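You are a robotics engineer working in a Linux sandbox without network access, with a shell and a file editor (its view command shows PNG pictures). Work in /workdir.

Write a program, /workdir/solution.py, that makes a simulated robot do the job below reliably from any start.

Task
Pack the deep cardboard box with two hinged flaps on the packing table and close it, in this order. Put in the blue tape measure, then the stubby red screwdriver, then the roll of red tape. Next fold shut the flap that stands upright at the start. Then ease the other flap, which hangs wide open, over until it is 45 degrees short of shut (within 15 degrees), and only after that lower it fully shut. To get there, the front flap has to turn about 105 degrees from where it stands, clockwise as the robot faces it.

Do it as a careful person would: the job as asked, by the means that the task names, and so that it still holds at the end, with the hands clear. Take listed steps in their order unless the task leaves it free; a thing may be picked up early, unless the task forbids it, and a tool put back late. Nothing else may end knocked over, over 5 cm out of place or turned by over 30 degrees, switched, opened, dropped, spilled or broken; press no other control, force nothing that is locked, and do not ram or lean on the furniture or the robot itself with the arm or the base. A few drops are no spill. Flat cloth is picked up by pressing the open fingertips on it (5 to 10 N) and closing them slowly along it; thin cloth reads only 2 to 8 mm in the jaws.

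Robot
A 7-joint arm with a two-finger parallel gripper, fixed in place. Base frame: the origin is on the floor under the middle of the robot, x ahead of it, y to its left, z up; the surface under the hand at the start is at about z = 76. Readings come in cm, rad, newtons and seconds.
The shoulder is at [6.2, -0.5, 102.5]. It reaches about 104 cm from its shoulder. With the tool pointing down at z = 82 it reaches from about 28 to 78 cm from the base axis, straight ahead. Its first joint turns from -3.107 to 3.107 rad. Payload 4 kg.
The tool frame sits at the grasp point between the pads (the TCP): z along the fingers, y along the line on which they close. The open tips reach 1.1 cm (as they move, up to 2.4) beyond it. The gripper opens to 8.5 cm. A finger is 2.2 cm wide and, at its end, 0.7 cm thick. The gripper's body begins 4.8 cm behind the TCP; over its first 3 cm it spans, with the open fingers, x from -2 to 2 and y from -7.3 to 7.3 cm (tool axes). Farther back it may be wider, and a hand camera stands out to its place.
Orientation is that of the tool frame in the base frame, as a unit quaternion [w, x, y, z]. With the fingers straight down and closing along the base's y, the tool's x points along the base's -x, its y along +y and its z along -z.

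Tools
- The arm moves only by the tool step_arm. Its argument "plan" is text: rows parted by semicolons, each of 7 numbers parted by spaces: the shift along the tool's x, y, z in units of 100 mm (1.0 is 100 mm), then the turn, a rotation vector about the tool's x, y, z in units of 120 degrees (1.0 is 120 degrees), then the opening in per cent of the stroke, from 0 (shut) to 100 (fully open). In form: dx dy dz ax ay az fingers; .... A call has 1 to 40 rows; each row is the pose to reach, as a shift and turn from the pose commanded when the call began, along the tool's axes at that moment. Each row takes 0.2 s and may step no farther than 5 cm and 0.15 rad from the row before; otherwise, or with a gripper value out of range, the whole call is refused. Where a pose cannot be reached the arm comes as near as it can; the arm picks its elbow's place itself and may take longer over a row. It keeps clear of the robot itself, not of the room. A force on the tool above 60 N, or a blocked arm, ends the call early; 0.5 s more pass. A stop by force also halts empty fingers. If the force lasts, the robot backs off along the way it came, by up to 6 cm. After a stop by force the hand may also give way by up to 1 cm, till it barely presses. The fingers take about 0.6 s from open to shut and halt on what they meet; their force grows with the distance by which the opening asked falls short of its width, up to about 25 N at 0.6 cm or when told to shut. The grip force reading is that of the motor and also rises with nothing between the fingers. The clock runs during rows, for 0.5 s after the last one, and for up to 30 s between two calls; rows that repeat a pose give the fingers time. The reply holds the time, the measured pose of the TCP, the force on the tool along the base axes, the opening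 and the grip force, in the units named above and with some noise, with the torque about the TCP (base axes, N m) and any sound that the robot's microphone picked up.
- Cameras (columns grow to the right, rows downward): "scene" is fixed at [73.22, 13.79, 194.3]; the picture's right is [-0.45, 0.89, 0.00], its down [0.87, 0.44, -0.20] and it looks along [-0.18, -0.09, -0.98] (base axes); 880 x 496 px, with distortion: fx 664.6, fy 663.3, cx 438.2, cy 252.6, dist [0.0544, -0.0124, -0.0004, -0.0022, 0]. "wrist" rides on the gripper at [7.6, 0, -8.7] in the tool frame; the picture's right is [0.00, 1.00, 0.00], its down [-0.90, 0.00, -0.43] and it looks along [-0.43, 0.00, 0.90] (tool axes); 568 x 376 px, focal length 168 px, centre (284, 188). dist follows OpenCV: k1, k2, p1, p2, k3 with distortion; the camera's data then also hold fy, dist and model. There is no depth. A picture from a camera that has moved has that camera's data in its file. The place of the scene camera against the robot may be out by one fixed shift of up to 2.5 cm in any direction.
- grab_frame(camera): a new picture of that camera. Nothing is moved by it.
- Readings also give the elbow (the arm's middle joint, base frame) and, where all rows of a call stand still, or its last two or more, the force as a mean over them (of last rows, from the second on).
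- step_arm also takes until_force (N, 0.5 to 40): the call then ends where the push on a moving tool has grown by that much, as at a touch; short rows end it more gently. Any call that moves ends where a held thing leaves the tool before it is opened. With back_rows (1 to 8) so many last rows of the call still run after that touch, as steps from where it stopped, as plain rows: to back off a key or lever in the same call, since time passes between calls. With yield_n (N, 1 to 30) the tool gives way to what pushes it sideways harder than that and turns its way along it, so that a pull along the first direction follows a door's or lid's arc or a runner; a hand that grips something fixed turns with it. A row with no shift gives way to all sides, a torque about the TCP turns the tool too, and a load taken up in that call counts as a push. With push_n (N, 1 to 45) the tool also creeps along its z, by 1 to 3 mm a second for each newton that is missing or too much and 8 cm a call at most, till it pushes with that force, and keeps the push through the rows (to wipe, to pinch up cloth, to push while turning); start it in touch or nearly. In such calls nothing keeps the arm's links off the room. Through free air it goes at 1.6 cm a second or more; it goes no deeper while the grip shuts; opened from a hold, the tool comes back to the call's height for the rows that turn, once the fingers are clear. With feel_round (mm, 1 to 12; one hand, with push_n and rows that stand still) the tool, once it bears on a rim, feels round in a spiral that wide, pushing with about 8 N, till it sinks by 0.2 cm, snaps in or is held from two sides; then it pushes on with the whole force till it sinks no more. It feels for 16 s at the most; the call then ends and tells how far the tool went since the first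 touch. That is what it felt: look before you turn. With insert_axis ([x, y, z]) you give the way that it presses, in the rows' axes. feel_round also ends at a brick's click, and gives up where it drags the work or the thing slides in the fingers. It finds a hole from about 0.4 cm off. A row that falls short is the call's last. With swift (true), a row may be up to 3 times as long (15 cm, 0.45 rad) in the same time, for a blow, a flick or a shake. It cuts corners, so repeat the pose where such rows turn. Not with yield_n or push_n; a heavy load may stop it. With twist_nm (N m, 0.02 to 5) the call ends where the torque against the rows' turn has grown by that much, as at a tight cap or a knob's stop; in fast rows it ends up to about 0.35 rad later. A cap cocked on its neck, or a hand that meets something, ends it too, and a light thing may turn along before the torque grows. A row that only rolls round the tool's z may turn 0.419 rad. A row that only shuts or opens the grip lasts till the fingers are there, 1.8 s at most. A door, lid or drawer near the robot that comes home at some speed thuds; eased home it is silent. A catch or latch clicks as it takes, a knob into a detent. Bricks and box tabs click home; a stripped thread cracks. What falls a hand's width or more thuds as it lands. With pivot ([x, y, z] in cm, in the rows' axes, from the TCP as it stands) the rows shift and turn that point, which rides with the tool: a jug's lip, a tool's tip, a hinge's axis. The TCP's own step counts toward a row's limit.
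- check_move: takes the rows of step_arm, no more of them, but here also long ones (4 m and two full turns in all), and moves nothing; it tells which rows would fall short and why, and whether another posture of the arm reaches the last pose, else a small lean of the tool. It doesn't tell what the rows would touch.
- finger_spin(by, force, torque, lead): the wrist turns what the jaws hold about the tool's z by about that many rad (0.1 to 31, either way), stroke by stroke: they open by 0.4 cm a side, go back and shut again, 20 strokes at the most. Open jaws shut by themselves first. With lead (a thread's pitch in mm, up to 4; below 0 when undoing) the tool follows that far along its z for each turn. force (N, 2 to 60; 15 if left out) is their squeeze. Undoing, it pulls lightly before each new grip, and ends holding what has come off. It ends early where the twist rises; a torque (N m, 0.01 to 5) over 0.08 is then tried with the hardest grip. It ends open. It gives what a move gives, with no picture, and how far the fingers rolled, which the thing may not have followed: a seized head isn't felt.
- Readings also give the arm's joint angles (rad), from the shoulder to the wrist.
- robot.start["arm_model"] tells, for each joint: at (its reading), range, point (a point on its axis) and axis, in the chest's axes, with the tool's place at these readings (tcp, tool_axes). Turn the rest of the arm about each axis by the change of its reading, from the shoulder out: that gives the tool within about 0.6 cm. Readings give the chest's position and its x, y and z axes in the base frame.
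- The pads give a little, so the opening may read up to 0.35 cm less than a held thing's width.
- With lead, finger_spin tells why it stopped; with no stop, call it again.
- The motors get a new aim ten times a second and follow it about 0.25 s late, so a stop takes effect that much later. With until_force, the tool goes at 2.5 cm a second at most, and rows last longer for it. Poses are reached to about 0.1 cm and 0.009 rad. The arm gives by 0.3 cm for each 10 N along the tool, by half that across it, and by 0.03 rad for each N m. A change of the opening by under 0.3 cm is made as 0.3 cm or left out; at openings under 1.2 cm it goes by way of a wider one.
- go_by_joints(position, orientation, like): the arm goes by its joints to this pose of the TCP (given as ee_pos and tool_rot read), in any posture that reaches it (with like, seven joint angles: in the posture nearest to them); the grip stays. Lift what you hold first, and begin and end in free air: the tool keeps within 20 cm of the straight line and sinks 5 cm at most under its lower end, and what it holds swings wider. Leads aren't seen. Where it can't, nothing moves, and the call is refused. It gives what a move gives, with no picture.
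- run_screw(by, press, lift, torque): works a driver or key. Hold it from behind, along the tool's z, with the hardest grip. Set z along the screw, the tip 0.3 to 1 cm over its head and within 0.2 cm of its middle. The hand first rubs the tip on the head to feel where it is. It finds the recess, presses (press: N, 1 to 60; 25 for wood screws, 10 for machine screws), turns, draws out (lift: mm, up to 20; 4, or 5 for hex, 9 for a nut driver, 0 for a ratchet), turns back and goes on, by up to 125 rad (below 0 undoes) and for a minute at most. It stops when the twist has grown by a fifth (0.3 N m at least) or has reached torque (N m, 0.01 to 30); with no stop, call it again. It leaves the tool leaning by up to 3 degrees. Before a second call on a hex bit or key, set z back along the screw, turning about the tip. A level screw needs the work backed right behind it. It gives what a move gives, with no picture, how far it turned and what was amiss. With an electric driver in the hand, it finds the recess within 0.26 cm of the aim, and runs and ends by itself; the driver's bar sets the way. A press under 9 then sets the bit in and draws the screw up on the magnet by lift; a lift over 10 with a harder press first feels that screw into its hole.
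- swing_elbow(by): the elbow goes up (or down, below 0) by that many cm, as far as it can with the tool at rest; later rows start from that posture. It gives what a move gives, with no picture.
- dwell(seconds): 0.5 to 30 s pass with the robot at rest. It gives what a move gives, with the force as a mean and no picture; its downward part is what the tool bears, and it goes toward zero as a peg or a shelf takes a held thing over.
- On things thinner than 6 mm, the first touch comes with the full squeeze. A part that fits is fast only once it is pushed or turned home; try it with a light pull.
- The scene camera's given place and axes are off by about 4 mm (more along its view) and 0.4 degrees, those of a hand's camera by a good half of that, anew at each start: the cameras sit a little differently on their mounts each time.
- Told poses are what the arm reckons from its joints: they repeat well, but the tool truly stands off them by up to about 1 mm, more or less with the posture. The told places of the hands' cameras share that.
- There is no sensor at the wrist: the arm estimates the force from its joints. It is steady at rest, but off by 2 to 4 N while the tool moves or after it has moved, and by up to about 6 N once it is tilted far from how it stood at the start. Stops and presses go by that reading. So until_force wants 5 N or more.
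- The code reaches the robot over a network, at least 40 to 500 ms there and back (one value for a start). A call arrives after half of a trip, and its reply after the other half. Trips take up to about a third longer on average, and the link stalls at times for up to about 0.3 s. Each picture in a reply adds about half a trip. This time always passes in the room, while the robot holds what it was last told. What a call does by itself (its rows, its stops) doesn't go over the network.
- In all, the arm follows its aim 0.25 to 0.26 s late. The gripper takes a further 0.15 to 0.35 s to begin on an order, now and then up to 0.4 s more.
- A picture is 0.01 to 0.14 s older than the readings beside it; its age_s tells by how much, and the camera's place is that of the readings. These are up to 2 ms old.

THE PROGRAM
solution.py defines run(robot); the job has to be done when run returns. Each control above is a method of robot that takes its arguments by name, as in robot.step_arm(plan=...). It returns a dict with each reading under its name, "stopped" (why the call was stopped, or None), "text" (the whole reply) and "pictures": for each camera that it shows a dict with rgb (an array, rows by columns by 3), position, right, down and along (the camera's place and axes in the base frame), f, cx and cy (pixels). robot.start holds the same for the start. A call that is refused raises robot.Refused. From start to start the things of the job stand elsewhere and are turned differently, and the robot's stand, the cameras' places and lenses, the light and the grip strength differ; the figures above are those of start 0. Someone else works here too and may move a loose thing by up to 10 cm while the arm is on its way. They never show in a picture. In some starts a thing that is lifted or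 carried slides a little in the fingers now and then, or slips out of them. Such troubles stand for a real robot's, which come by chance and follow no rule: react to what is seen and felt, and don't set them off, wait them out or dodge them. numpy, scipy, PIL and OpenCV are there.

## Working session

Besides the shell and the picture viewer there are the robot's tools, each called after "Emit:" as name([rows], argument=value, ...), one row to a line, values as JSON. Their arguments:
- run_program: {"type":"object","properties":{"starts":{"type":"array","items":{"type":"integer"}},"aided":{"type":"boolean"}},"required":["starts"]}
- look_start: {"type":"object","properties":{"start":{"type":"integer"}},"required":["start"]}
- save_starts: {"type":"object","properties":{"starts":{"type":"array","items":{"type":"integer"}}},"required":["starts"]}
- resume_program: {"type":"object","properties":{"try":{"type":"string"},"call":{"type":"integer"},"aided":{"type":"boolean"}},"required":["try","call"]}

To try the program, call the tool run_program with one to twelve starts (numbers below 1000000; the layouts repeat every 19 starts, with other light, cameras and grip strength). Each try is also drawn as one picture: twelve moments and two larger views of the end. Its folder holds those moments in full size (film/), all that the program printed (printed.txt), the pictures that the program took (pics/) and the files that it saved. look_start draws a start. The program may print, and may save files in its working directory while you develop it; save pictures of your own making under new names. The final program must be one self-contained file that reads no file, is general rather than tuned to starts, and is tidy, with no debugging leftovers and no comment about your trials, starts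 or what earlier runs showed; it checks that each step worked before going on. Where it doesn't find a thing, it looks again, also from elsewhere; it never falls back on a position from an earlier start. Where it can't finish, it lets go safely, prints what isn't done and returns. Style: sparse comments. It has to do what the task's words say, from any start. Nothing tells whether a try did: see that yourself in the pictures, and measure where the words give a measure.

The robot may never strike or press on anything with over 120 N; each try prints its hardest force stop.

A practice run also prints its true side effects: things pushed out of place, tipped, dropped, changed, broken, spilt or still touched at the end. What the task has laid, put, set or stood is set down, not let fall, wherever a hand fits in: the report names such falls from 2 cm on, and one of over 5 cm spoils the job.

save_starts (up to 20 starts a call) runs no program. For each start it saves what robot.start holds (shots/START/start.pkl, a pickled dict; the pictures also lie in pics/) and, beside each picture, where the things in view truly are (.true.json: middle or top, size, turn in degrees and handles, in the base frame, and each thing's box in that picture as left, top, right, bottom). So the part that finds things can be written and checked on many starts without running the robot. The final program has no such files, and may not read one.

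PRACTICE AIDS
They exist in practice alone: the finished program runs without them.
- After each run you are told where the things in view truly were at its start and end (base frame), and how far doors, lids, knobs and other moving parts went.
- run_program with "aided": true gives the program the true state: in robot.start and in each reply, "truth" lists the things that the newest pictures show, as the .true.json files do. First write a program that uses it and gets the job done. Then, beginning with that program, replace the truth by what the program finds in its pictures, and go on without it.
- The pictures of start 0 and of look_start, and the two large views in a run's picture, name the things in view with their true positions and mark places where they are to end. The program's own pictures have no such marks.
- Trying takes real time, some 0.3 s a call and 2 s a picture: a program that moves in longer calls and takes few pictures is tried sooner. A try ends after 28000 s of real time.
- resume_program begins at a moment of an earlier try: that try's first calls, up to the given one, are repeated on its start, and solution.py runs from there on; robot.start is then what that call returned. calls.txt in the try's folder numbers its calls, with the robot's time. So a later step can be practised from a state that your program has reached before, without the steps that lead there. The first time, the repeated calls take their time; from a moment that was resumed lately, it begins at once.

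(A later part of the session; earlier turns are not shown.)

```bash
cd /workdir/dev; ls -la . src; wc -l src/*.py; cat src/p0_head.py src/p1_arm.py
```

```text
.:
total 64
drwxr-xr-x 3 agent agent 4096 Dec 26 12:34 .
drwxr-xr-x 7 agent agent 4096 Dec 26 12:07 ..
-rw-r--r-- 1 agent agent  871 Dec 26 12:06 a1.py
-rw-r--r-- 1 agent agent  966 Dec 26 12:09 a2.py
-rw-r--r-- 1 agent agent  759 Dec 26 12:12 a3.py
-rw-r--r-- 1 agent agent  581 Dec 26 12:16 a4.py
-rw-r--r-- 1 agent agent 2859 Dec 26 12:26 aided1.py
-rw-r--r-- 1 agent agent  359 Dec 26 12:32 d1.py
-rw-r--r-- 1 agent agent 2129 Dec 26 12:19 devlog.py
-rw-r--r-- 1 agent agent  759 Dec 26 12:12 kin0.py
-rw-r--r-- 1 agent agent 1973 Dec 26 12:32 lib.py
drwxr-xr-x 2 agent agent 4096 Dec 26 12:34 src
-rw-r--r-- 1 agent agent  698 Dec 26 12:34 t_box.py
-rw-r--r-- 1 agent agent  427 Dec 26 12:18 t_flap.py
-rw-r--r-- 1 agent agent 2092 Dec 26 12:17 t_plan.py
-rw-r--r-- 1 agent agent  782 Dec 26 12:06 util.py

src:
total 52
drwxr-xr-x 2 agent agent  4096 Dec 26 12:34 .
drwxr-xr-x 3 agent agent  4096 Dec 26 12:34 ..
-rw-r--r-- 1 agent agent  1308 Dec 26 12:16 p0_head.py
-rw-r--r-- 1 agent agent 15612 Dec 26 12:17 p1_arm.py
-rw-r--r-- 1 agent agent  7556 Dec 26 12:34 p2_plan.py
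-rw-r--r-- 1 agent agent 10204 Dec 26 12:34 p3_see.py
-rw-r--r-- 1 agent agent  3443 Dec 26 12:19 p4_move.py
   56 src/p0_head.py
  308 src/p1_arm.py
  158 src/p2_plan.py
  206 src/p3_see.py
   75 src/p4_move.py
  803 total
"""Pack three things into a deep two-flap box, then fold its flaps shut. Units: cm, rad, N."""
from collections import namedtuple
from dataclasses import dataclass, field, replace

import cv2
import numpy as np
from scipy.optimize import least_squares
from scipy.sparse.csgraph import dijkstra
from scipy.spatial.transform import Rotation

UP = np.array([0.0, 0.0, 1.0])
TABLE = 76.0
RIM = TABLE + 27.0
BOX_HALF = np.array([20.0, 10.45])
WALL = 0.4
HINGE = 19.8
FLAP_LENGTH = 19.1
BACK, FRONT = -1, 1
FULL_OPEN = 8.5
CAMERA_AT = np.array([7.6, 0.0, -8.7])
CAMERA_ALONG = np.array([-0.43, 0.0, 0.903])


class Trouble(Exception):
    """A step of the job could not be done."""


def unit(v):
    return v / np.maximum(np.linalg.norm(v, axis=-1, keepdims=True), 1e-9)


def skew(v):
    return np.cross(np.eye(3), v[..., None, :])


def heading(angle):
    return np.array([np.cos(angle), np.sin(angle), 0.0])


def level_axes(yaw):
    return np.column_stack([heading(yaw), heading(yaw + np.pi / 2), UP])


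def beyond(value, low, high):
    return value - np.clip(value, low, high)


def columns(*parts):
    return np.stack(np.broadcast_arrays(*parts), -1)


def tool_pose(reply):
    w, x, y, z = reply["tool_rot"]
    return np.array(reply["ee_pos"], float), Rotation.from_quat([x, y, z, w]).as_matrix()


# ---------------------------------------------------------------- the arm and the room

# A block in the room; the parts of the robot named in `spare` are allowed to touch it.
Solid = namedtuple("Solid", "centre axes half spare", defaults=[()])
Posture = namedtuple("Posture", "turns points axes tcp tool")
UPPER_ARM, HAND, FINGER, TIP, LOAD = range(5)
STAND = [Solid(np.array([0.0, 5.0, 37.0]), np.eye(3), np.array([17.0, 19.0, 37.5])),
         Solid(np.array([6.0, 0.0, 91.0]), np.eye(3), np.array([5.0, 6.0, 16.0]), (UPPER_ARM,)),
         Solid(np.array([-8.0, 18.0, 125.0]), np.eye(3), np.array([4.0, 4.0, 55.0])),
         Solid(np.array([-6.0, 18.0, 170.0]), np.eye(3), np.array([10.0, 10.0, 12.0]))]


def tip_depth(opening):
    """How far the fingertips reach beyond the TCP."""
    return np.sqrt(5.7 ** 2 - (opening / 2 - 0.5) ** 2) - 3.2


def hand_balls(opening):
    """Balls (x, y, z, radius, part) that cover the gripper, in the tool frame."""
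    balls = [(0, 0, z, 3.8, HAND) for z in (-20, -18, -16, -14, -12.5)]
    balls += [(0, y, -7.0, 2.2, HAND) for y in (-1.8, 1.8)]
    balls += [(-4.2, y, z, 1.5, HAND) for y in (-0.8, 0.8) for z in (-11.2, -9.3)]
    balls += [(6.4, y, -15.0, 1.5, HAND) for y in (-3.4, -1.1, 1.1, 3.4)]
    balls += [(4.4, y, -15.0, 1.5, HAND) for y in (-3.0, 3.0)]
    balls += [(8.2, 0, -10.0, 2.1, HAND), (5.2, 0, -11.0, 1.0, HAND)]
    tip = tip_depth(opening)
    swing = 0.61 - np.arcsin((opening / 2 - 0.5) / 5.7)
    knuckle = np.array([2.8 + 3.15 * np.cos(swing), -8.7 + 3.15 * np.sin(swing)])
    joint = np.array([opening / 2 + 2.3, tip - 5.1])
    for side in (-1, 1):
        for y, z in (knuckle, (knuckle + joint) / 2, joint):
            balls += [(x, side * y, z, 1.05, HAND) for x in (-0.95, 0.95)]
        y = side * (opening / 2 + 0.35)
        balls += [(0, y + side * 0.3, tip - 3.8, 1.3, FINGER)]
        balls += [(x, y, tip - back, 0.6, TIP) for x in (-0.6, 0.6) for back in (0.55, 2.0)]
    return balls


class Arm:
    """Kinematics, a ball model of the links, and planning among solids."""

    def __init__(self, start):
        model = start["arm_model"]
        chest, origin = np.array(start["chest axes"]), np.array(start["chest position"])
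        self.at = np.array(model["at"])
        self.axis = unit(np.array(model["axis"]) @ chest)
        self.point = np.array(model["point"]) @ chest + origin
        self.tcp = np.array(model["tcp"]) @ chest + origin
        self.tool = Rotation.from_matrix((np.array(model["tool_axes"]) @ chest).T).as_matrix()
        self.low, self.high = np.array(model["range"]).T + np.array([[0.07], [-0.07]])
        self.cross = skew(self.axis)
        self.random = np.random.default_rng(0)
        self.set_hand(FULL_OPEN)

    def set_hand(self, opening, load=()):
        """Rebuild the ball model for this opening and these balls of a held thing."""
        p, a = self.point, self.axis
        rows = [(2, p[1] + t * (p[3] - p[1]), 5.4, UPPER_ARM) for t in np.linspace(0.25, 0.9, 6)]
        rows += [(3, p[3] + s * a[3], 4.9, UPPER_ARM) for s in (-2.2, 2.2)]
        rows += [(3, p[3] + t * (p[4] - p[3]), r, HAND) for t, r in
                 ((0.2, 5.6), (0.37, 4.9), (0.54, 4.3), (0.7, 3.9), (0.85, 3.7), (1.0, 3.7))]
        for link, way in ((4, unit(p[4] - p[5])), (5, unit(p[6] - p[5]))):
            rows += [(link, p[5] + 8.0 * way, 3.7, HAND)]
            rows += [(link, p[5] + far * way + side * wide * a[5], 3.7, HAND)
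                     for far, wide in ((5.5, 0.7), (2.8, 1.3)) for side in (-1, 1)]
        rows += [(5, p[5] + s * a[5], 3.7, HAND) for s in (-1.6, 1.6)]
        for *xyz, radius, part in hand_balls(opening) + [(*ball, LOAD) for ball in load]:
            rows.append((6, self.tcp + self.tool @ xyz, radius, part))
        self.link, centres, self.radius, self.part = (np.array(c) for c in zip(*rows))
        self.offsets = [centres[self.link == i] - p[i] for i in range(7)]

    def posture(self, q):
        turn, point = np.eye(3), np.broadcast_to(self.point[0], q.shape[:-1] + (3,))
        ends = np.vstack([self.point[1:], self.tcp])
        turns, points = [], []
        for i, k in enumerate(self.cross):
            angle = (q[..., i] - self.at[i])[..., None, None]
            turn = turn @ (np.eye(3) + np.sin(angle) * k + (1 - np.cos(angle)) * (k @ k))
            turns.append(turn)
            points.append(point)
            point = point + turn @ (ends[i] - self.point[i])
        axes = np.stack([t @ a for t, a in zip(turns, self.axis)], -2)
        return Posture(turns, np.stack(points, -2), axes, point, turn @ self.tool)

    def balls(self, posture):
        return np.concatenate([posture.points[..., i, None, :] + self.offsets[i] @ turn.swapaxes(-1, -2)
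                               for i, turn in enumerate(posture.turns)], -2)

    def gaps(self, balls, solids, with_way=False):
        """Each ball's distance to the nearest solid, and the way in which it grows."""
        gap, way = np.full(balls.shape[:-1], 99.0), np.zeros(balls.shape)
        for solid in solids:
            local = (balls - solid.centre[..., None, :]) @ solid.axes
            excess = np.abs(local) - solid.half
            out = np.maximum(excess, 0)
            most = np.maximum(np.maximum(excess[..., 0], excess[..., 1]), excess[..., 2])
            far = np.sqrt(np.einsum("...i,...i", out, out)) + np.minimum(most, 0) - self.radius
            for part in solid.spare:
                far[..., self.part == part] = 99.0
            nearer = far < gap
            gap = np.where(nearer, far, gap)
            if with_way:
                out = (out + 1e-6 * (excess == most[..., None])) * np.sign(local)
                way = np.where(nearer[..., None], out @ solid.axes.swapaxes(-1, -2), way)
        return (gap, unit(way)) if with_way else gap

    def clearance(self, q, solids):
        return self.gaps(self.balls(self.posture(q)), solids).min(-1)

    @staticmethod
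    def jacobian(posture):
        return np.concatenate([np.cross(posture.axes, posture.tcp[..., None, :] - posture.points), posture.axes], -1)

    def follow(self, q, poses):
        """The joint angles that the arm itself takes along these tool poses: least joint motion."""
        scale, path = np.array([0.01] * 3 + [1.0] * 3), []
        for tcp, tool in poses:
            for _ in range(6):
                now = self.posture(q)
                miss = np.r_[tcp - now.tcp, Rotation.from_matrix(tool @ now.tool.T).as_rotvec()] * scale
                jac = self.jacobian(now) * scale
                q = np.clip(q + jac @ np.linalg.solve(jac.T @ jac + 1e-4 * np.eye(6), miss),
                            self.low - 0.06, self.high + 0.06)
            path.append(q)

    def knot_terms(self, q, now, task, solids, margin):
        """Residuals and their derivatives at each knot: the task, nearness to solids, joint comfort."""
        jac, tiny = self.jacobian(now), 1e-4
        miss = task(now.tcp, now.tool)
        nudged = task(now.tcp + tiny * np.moveaxis(jac[..., :3], -2, 0),
                      now.tool + tiny * skew(np.moveaxis(now.axes, -2, 0)) @ now.tool)
        terms = [(miss, np.moveaxis(nudged - miss, 0, -1) / tiny)]
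        if solids:
            balls = self.balls(now)
            gap, way = self.gaps(balls, solids, with_way=True)
            near = np.maximum(1 - gap / margin, 0)
            slope = (np.cross(balls, way) @ now.axes.swapaxes(-1, -2)
                     - way @ np.cross(now.axes, now.points).swapaxes(-1, -2))
            slope *= np.arange(7) <= self.link[:, None]
            bent = np.minimum(near, 1.5)
            terms.append((3 * bent * (2 * near - bent), -6 / margin * bent[..., None] * slope))
        over = beyond(q, self.low + 0.2, self.high - 0.12)
        ease = np.array([0, 0, 0.2, 0, 0.1, 0, 0.03])
        terms += [(6 * over, 6 * (over != 0)[..., None] * np.eye(7)),
                  (ease * q, np.broadcast_to(np.diag(ease), q.shape + (7,)))]
        return np.concatenate([t[0] for t in terms], -1), np.concatenate([t[1] for t in terms], -2)

    def linearise(self, q, task, solids, margin, natural):
        count, knots = q.shape[:2]
        now = self.posture(q)
        miss, slope = self.knot_terms(q, now, task, solids, margin)
        cost = (miss ** 2).sum((1, 2))
        grad = np.einsum("bnm,bnmj->bnj", miss, slope)
        hess = np.zeros((count, knots, knots, 7, 7))
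        k = np.arange(knots)
        hess[:, k, k] = slope.swapaxes(-1, -2) @ slope
        if knots > 1:
            weight = np.broadcast_to(6.0 * np.eye(7), (count, knots - 1, 7, 7))
            if natural:  # step_arm adds no motion along the null space of the Jacobian
                jac = self.jacobian(self.posture((q[:, 1:] + q[:, :-1]) / 2))
                null = np.linalg.svd(jac)[0][..., -1]
                weight = weight + 2000 * null[..., :, None] * null[..., None, :]
            step = np.diff(q, axis=1)
            pull = (weight @ step[..., None])[..., 0]
            cost += (pull * step).sum((1, 2))
            grad[:, 1:] += pull
            grad[:, :-1] -= pull
            hess[:, k[1:], k[1:]] += weight
            hess[:, k[:-1], k[:-1]] += weight
            hess[:, k[1:], k[:-1]] -= weight
            hess[:, k[:-1], k[1:]] -= weight
        return cost, grad.reshape(count, -1), hess.swapaxes(2, 3).reshape(count, 7 * knots, -1)

    def optimise(self, q, task, solids, margin=3.0, rounds=20, natural=True, pinned=()):
        """Improve a batch of joint paths (paths, knots, 7) by damped least squares."""
        q = q.copy()
        hold = np.zeros(q.shape[1:])
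        hold[list(pinned)] = 1e12
        cost, grad, hess = self.linearise(q, task, solids, margin, natural)
        damping = np.full(len(q), 10.0)
        for _ in range(rounds):
            stiff = hess + damping[:, None, None] * np.eye(hold.size) + np.diag(hold.ravel())
            step = np.linalg.solve(stiff, -grad[..., None]).reshape(q.shape)
            step *= np.minimum(1, 0.5 / (np.abs(step).max((1, 2), keepdims=True) + 1e-9))
            trial = np.clip(q + step, np.minimum(self.low, q), np.maximum(self.high, q))
            new = self.linearise(trial, task, solids, margin, natural)
            better = new[0] < cost
            for old, value in zip((q, cost, grad, hess), (trial, *new)):
                old[better] = value[better]
            damping = np.where(better, damping / 4, damping * 6)
        return q, cost

    def postures_for(self, task, solids, near, keep, margin=3.0, seeds=40):
        """A few unlike postures that meet a task close to the point `near`, best first."""
        q = self.random.normal([0, 0.6, 0, 1.2, 0, 1.0, 0], [0.4, 0.3, 0.4, 0.4, 0.7, 0.6, 0], (seeds, 1, 7))
        q[..., 0] += np.arctan2(near[1], near[0] - self.point[0, 0])
        q[:, 0, 6] = np.linspace(-2.8, 2.8, seeds)
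        q, _ = self.optimise(np.clip(q, self.low, self.high), task, [], rounds=12)
        q, cost = self.optimise(q, task, solids, margin, rounds=25)
        picks = []
        for i in np.argsort(cost):
            if len(picks) < keep and all(np.abs(q[i] - q[j]).max() > 0.5 for j in picks):
                picks.append(i)
        return q[picks]

    def grow(self, q, knots, stage, margin=3.0):
        """Draw single postures out into paths; stage(s) gives the task and solids, s of the way out."""
        q = np.repeat(q, knots, axis=1)
        for share in np.linspace(0, 1, 8)[1:-1]:
            q, _ = self.optimise(q, *stage(share), margin, rounds=5)
        return self.optimise(q, *stage(1.0), margin, rounds=25)

    def route(self, start, goal, solids, margin=3.0):
        """Joint waypoints from start to goal that keep clear of the solids, or None."""
        ends = np.array([start, goal])
        end_gaps = self.clearance(ends, solids)

        def clear(a, b):
            q = np.linspace(a, b, int(np.abs(b - a) @ [40, 40, 25, 25, 14, 14, 5]) + 3)
            away = np.linalg.norm(q[:, None] - ends, axis=-1)
            return np.all(self.clearance(q, solids) >= np.minimum(margin, (end_gaps - 0.3 + 4 * away).min(1)))

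        if clear(start, goal):
            return ends
        for spread in (0.3, 0.5, 0.8):
            share = np.clip(self.random.uniform(-0.4, 1.4, (500, 1)), 0, 1)
            nodes = start + share * (goal - start) + self.random.normal(
                size=(500, 7)) * self.random.uniform(0.2, 1, (500, 1)) * spread
            nodes = np.clip(nodes, self.low + 0.05, self.high - 0.05)
            nodes = np.vstack([ends, nodes[self.clearance(nodes, solids) > margin + 1][:220]])
            tcp = self.posture(nodes).tcp
            length = (np.linalg.norm((nodes[:, None] - nodes) * [1, 1, 0.7, 0.7, 0.5, 0.5, 0.2], axis=-1)
                      + np.linalg.norm(tcp[:, None] - tcp, axis=-1) / 30) ** 1.3 + 0.1
            known = {}
            while len(known) < 400:
                far, parent = dijkstra(length, indices=1, return_predecessors=True)
                if np.isinf(far[0]):
                    break
                chain = [0]
                while chain[-1] != 1:
                    chain.append(parent[chain[-1]])
                for a, b in zip(chain, chain[1:]):
                    if (a, b) not in known:
                        known[a, b] = clear(nodes[a], nodes[b])
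                    if not known[a, b]:
                        length[a, b] = length[b, a] = np.inf
                        break
                else:
                    return nodes[chain]
        return None


@dataclass(frozen=True)
class Box:
    """The box; its long axis points from the back (upright) flap to the front flap."""
    x: float
    y: float
    yaw: float
    back: float = np.radians(90)
    front: float = np.radians(150)

    @property
    def axes(self):
        return level_axes(self.yaw)

    def place(self, local):
        return np.asarray(local, float) @ self.axes.T + [self.x, self.y, 0]

    def local(self, point):
        return (point - np.array([self.x, self.y, 0])) @ self.axes

    def angle(self, end):
        return self.front if end == FRONT else self.back

    def with_angle(self, end, angle):
        return replace(self, **{"front" if end == FRONT else "back": angle})

    def flap_frame(self, end, angle):
        """The hinge's middle, and the axes: out along the flap, along the hinge, off its outer face."""
        cos, sin = np.cos(angle)[..., None], np.sin(angle)[..., None]
        out, side = end * self.axes[:, 0], self.axes[:, 1]
        return self.place([end * HINGE, 0, RIM + 0.1]), columns(sin * UP - cos * out, side, sin * out + cos * UP)

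    def flap(self, end, angle=None, spare=()):
        hinge, axes = self.flap_frame(end, self.angle(end) if angle is None else angle)
        return Solid(hinge + axes[..., 0] * FLAP_LENGTH / 2, axes,
                     np.array([FLAP_LENGTH / 2, BOX_HALF[1], WALL / 2]), spare)

    def block(self, spare=()):
        return Solid(self.place([0, 0, (TABLE + RIM) / 2]), self.axes, np.r_[BOX_HALF, (RIM - TABLE) / 2], spare)

    def walls(self):
        whole, walls = self.block(), []
        for axis in (0, 1):
            half = np.where(np.arange(3) == axis, WALL / 2, whole.half)
            shift = self.axes[:, axis] * (whole.half[axis] - WALL / 2)
            walls += [Solid(whole.centre + s * shift, self.axes, half) for s in (-1, 1)]
        return walls

    def flaps(self):
        return [self.flap(BACK), self.flap(FRONT)]


def table_top(spare=()):
    return Solid(np.array([0.0, 0.0, TABLE - 20]), np.eye(3), np.array([200.0, 200.0, 20.0]), spare)
```

```bash
cd /workdir/dev; cat src/p2_plan.py src/p4_move.py
```

```text
# ---------------------------------------------------------------- things and motion plans

def ring_of_balls(radius, size, upright):
    turn = np.arange(8) * np.pi / 4
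    a, b = radius * np.cos(turn), radius * np.sin(turn)
    return columns(a, 0, b, size) if upright else columns(a, b, 0, size)


# A thing in one resting pose. Its x is the way along which the jaws lie; they close along its y.
# grip: x of the place to hold; tips: height of the fingertips; leans: tolerable lean about y and x.
Shape = namedtuple("Shape", "name half balls grip width opening tips leans round")
MEASURE = Shape("tape measure", np.array([3.6, 1.6, 3.35]), ring_of_balls(1.75, 1.6, True),
                0.0, 3.2, 6.0, 2.6, (0.45, 0.22), False)
DRIVER = Shape("screwdriver", np.array([4.75, 1.8, 1.65]),
               np.array([[-3.1, 0, 0, 1.65], [-1.4, 0, 0, 1.65], [1.5, 0, 0, 0.6], [4.3, 0, 0, 0.45]]),
               -2.3, 3.4, 6.2, 0.35, (0.35, 0.12), False)
ROLL = Shape("roll of tape", np.array([3.1, 3.1, 0.95]), ring_of_balls(2.15, 0.95, False),
             0.0, 6.2, 8.5, 0.25, (0.25, 0.04), True)


@dataclass
class Thing:
    shape: Shape
    centre: np.ndarray
    yaw: float

    @property
    def axes(self):
        return level_axes(self.yaw)

    def solid(self, spare=()):
        return Solid(self.centre, self.axes, self.shape.half, spare)

    def load(self, tcp, tool):
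        """Its balls in the frame of a tool that holds it."""
        balls = self.shape.balls
        return np.c_[(self.centre + balls[:, :3] @ self.axes.T - tcp) @ tool, balls[:, 3]]


def soft_abs(x):
    return np.sqrt(x * x + 0.001)


def best_path(arm, paths, cost, task, solids, least):
    """The cheapest path that meets its task's first three terms and keeps `least` clear, or None."""
    now = arm.posture(paths)
    exact = np.abs(task(now.tcp, now.tool)[..., :3]).max((1, 2)) < 1.5
    gap = arm.clearance(paths, solids).min(1)
    good = exact & (gap >= least)
    return paths[np.argmin(np.where(good, cost, np.inf))] if good.any() else None


def plan_grasp(arm, thing, solids, start=None):
    """A path from the grasp back out to free air."""
    shape = thing.shape
    grip = thing.centre + shape.grip * thing.axes[:, 0]
    floor = thing.centre[2] - shape.half[2]
    solids = solids + [table_top((FINGER, TIP))]
    arm.set_hand(shape.opening)

    def stage(share):
        back = share * np.array([0, 2.5, 5, 8, 11]) if share else np.zeros(1)

        def task(tcp, tool):
            x, y, z = np.moveaxis(tool, -1, 0)
            tips = tcp + (tip_depth(shape.width) + back[:, None]) * z
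            sunk = 1.1 * soft_abs(x[..., 2]) + (shape.width / 2 + 0.7) * soft_abs(y[..., 2]) - 0.12
            aside = tips - (grip[2] - floor - shape.tips) * z - grip
            askew = 0 if shape.round else y @ thing.axes[:, 0]
            return columns(8 * aside[..., 0], 8 * aside[..., 1], 8 * (tips[..., 2] - sunk - floor - shape.tips),
                           30 * askew, x[..., 2] / shape.leans[0], y[..., 2] / shape.leans[1],
                           10 * np.maximum(z[..., 2] + 0.6, 0))
        return task, solids

    if start is None:
        start = arm.postures_for(*stage(0), grip, keep=5)
    return best_path(arm, *arm.grow(start, 5, stage), *stage(1), 0.3)


def plan_set_down(arm, box, shape, load, up, solids, slot):
    """A path from the floor of the box out over its rim, for a load whose `up` is given in the tool frame."""
    solids = solids + box.walls() + box.flaps() + [table_top((FINGER, TIP, LOAD))]
    arm.set_hand(shape.width + 1.0, load)
    lowest = np.vstack([load, [(x, y * (shape.width / 2 + 0.7), tip_depth(shape.width), 0)
                               for x in (-1.1, 1.1) for y in (-1, 1)]])
    middle = load[:, :3].mean(0)

    def stage(share):
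        rise = share * np.array([0, 2, 4.5, 7, 10, 13, 16, 19, 22, 25, 28, 31]) if share else np.zeros(1)
        first = rise == 0

        def task(tcp, tool):
            heights = tcp[..., 2, None] + tool[..., 2, :] @ lowest[:, :3].T - lowest[:, 3]
            at, lean = box.local(tcp + tool @ middle), tool @ up
            sunk = np.maximum(RIM - tcp[..., 2], 0) / np.maximum(-tool[..., 2, 2], 0.5)
            neck = box.local(tcp - sunk[..., None] * tool[..., 2])
            return columns(6 * (heights.min(-1) - TABLE - WALL - 0.5 - rise),
                           4 * beyond(at[..., 0], -15, 15), 4 * beyond(at[..., 1], -6.5, 6.5),
                           4 * beyond(neck[..., 0], -15, 15), 4 * beyond(neck[..., 1], -5.5, 5.5),
                           first * 0.25 * (at[..., 0] - slot), first * 5 * lean[..., 0], first * 5 * lean[..., 1],
                           10 * np.maximum(tool[..., 2, 2] + 0.6, 0))
        return task, solids

    paths, _ = arm.grow(arm.postures_for(*stage(0), box.place([slot, 0, 0]), keep=5), 12, stage)
    loose, bottom = stage(1)[0], arm.posture(paths[:, :1]).tcp

    def straight(tcp, tool):
        """The first centimetres run along the fingers, so that they slide off the load without pushing it."""
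        aside = np.einsum("...i,...ij->...j", tcp - bottom, tool)[..., :2]
        return np.concatenate([loose(tcp, tool), 4 * aside * (np.arange(12) < 3)[:, None]], -1)

    return best_path(arm, *arm.optimise(paths, straight, solids), loose, solids, 0.3)


def plan_push(arm, box, end, first, last, solids):
    """A path on which the shut fingers push a flap from one angle to another, with two knots to lead in and out.

    The tips press on the outer face; where that is out of reach, the fingers hook over the flap's edge.
    """
    count = int(abs(first - last) / 0.17) + 2
    angles = np.r_[first, first, np.linspace(first, last, count), last, last]
    off = np.r_[2.5, 2, np.zeros(count), 2, 2.5]
    back = np.r_[5, np.zeros(count + 2), 5]
    middle = (first + last) / 2
    solids = solids + [box.block((FINGER, TIP)), box.flap(-end, spare=(FINGER, TIP)), table_top()]
    arm.set_hand(0)

    def stage(share):
        knots = slice(None) if share else slice(1)
        angle = middle + share * (angles[knots] - middle)
        hinge, axes = box.flap_frame(end, angle)

        def task(tcp, tool):
            tip = tcp + (tip_depth(0) + share * back[knots, None]) * tool[..., 2]
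            tip = np.einsum("...ni,nij->...nj", tip - hinge, axes)
            lean = np.einsum("...nij,ni->...nj", tool, axes[..., 2])
            hook = np.clip(lean[..., 2], 0, 0.8)
            flank = (1.1 * soft_abs(lean[..., 0]) + 0.7 * soft_abs(lean[..., 1])) / (1 - hook ** 2)
            return columns(8 * (tip[..., 2] - 2.6 * hook - flank - WALL / 2 - share * off[knots]),
                           8 * (tip[..., 0] - FLAP_LENGTH + 2.6 * np.sqrt(1 - hook ** 2)),
                           4 * beyond(tip[..., 1], -7.0, 7.0), 2.0 * np.maximum(lean[..., 2] + 0.3, 0),
                           20 * np.maximum(lean[..., 2] - 0.65, 0))
        return task, solids + [box.flap(end, angle, (FINGER, TIP))]

    start = arm.postures_for(*stage(0), box.flap(end, middle).centre, keep=8)
    return best_path(arm, *arm.grow(start, len(angles), stage), *stage(1), 0.5)


def plan_view(arm, target, eye, solids):
    """Postures in which the hand's camera looks at `target` from near `eye`."""
    def task(tcp, tool):
        camera = tcp + tool @ CAMERA_AT
        sight = unit(target - camera) - tool @ unit(np.array([-0.1, 0, 1.0]))
        return np.concatenate([12 * sight, 0.4 * (camera - eye)], -1)

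    return arm.postures_for(task, solids, eye, keep=3, margin=7.0, seeds=12)[:, 0]


# ---------------------------------------------------------------- moving

class Mover:
    """Sends planned motions to the robot and keeps track of where it is."""

    def __init__(self, robot):
        self.robot = robot
        self.arm = Arm(robot.start)
        self.opening = FULL_OPEN
        self.note(robot.start)

    def note(self, reply, aim=None):
        """Take in a reply; `aim` is the pose last commanded, if the call was meant to end there."""
        self.reply = reply
        self.q = np.array(reply["joint angles"])
        self.width = reply["gripper_width"]
        self.tcp, self.tool = tool_pose(reply)
        arrived = aim is not None and not reply["stopped"] and "out of reach" not in reply["text"]
        self.aim = aim if arrived else (self.tcp, self.tool)
        return arrived

    def glide(self, poses, pace=3.0, **options):
        """Take the tool through these poses, `pace` cm a row at most; False if it stopped short."""
        steps, (tcp, tool) = [], self.aim
        for next_tcp, next_tool in poses:
            turn = Rotation.from_matrix(tool.T @ next_tool).as_rotvec()
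            count = int(max(np.linalg.norm(next_tcp - tcp), 25 * np.linalg.norm(turn)) / pace) + 1
            steps += [(tcp + s * (next_tcp - tcp), tool @ Rotation.from_rotvec(s * turn).as_matrix())
                      for s in np.arange(1, count + 1) / count]
            tcp, tool = next_tcp, next_tool
        for first in range(0, len(steps), 40):
            chunk, (tcp, tool) = steps[first:first + 40], self.aim
            rows = [(*((p - tcp) @ tool / 10), *Rotation.from_matrix(tool.T @ m).as_rotvec(degrees=True) / 120,
                     100 * self.opening / FULL_OPEN) for p, m in chunk]
            plan = ";".join(" ".join(f"{value:.5f}" for value in row) for row in rows)
            if not self.note(self.robot.step_arm(plan=plan, **options), chunk[-1]):
                return False
        return True

    def trace(self, path, **options):
        """Follow a joint path with the tool."""
        dense = [np.linspace(a, b, int(np.abs(b - a).max() / 0.12) + 2)[1:] for a, b in zip(path, path[1:])]
        now = self.arm.posture(np.vstack(dense))
        return self.glide(zip(now.tcp, now.tool), **options)

    def shift(self, by, **options):
        return self.glide([(self.aim[0] + by, self.aim[1])], **options)

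        self.opening = float(np.clip(opening, 0, FULL_OPEN))
        return self.glide([self.aim] * 3)

    def hop(self, q):
        """Go straight in joint space."""
        now = self.arm.posture(q)
        x, y, z, w = Rotation.from_matrix(now.tool).as_quat()
        reply = self.robot.go_by_joints(position=now.tcp.tolist(), orientation=[w, x, y, z], like=q.tolist())
        return self.note(reply, (now.tcp, now.tool))

    def travel(self, goal, solids):
        """Go to a posture through free air; False if no way is found or the arm is stopped."""
        route = self.arm.route(self.q, goal, solids)
        if route is None:
            return False
        for a, b in zip(route, route[1:]):
            count = int((np.abs(b - a) / [0.8, 0.6, 0.8, 0.6, 1.2, 0.9, 2.0]).max()) + 1
            for q in np.linspace(a, b, count + 1)[1:]:
                if not self.hop(q):
                    return False
        return True

    def picture(self, camera):
        return self.robot.grab_frame(camera=camera)["pictures"][camera]
```

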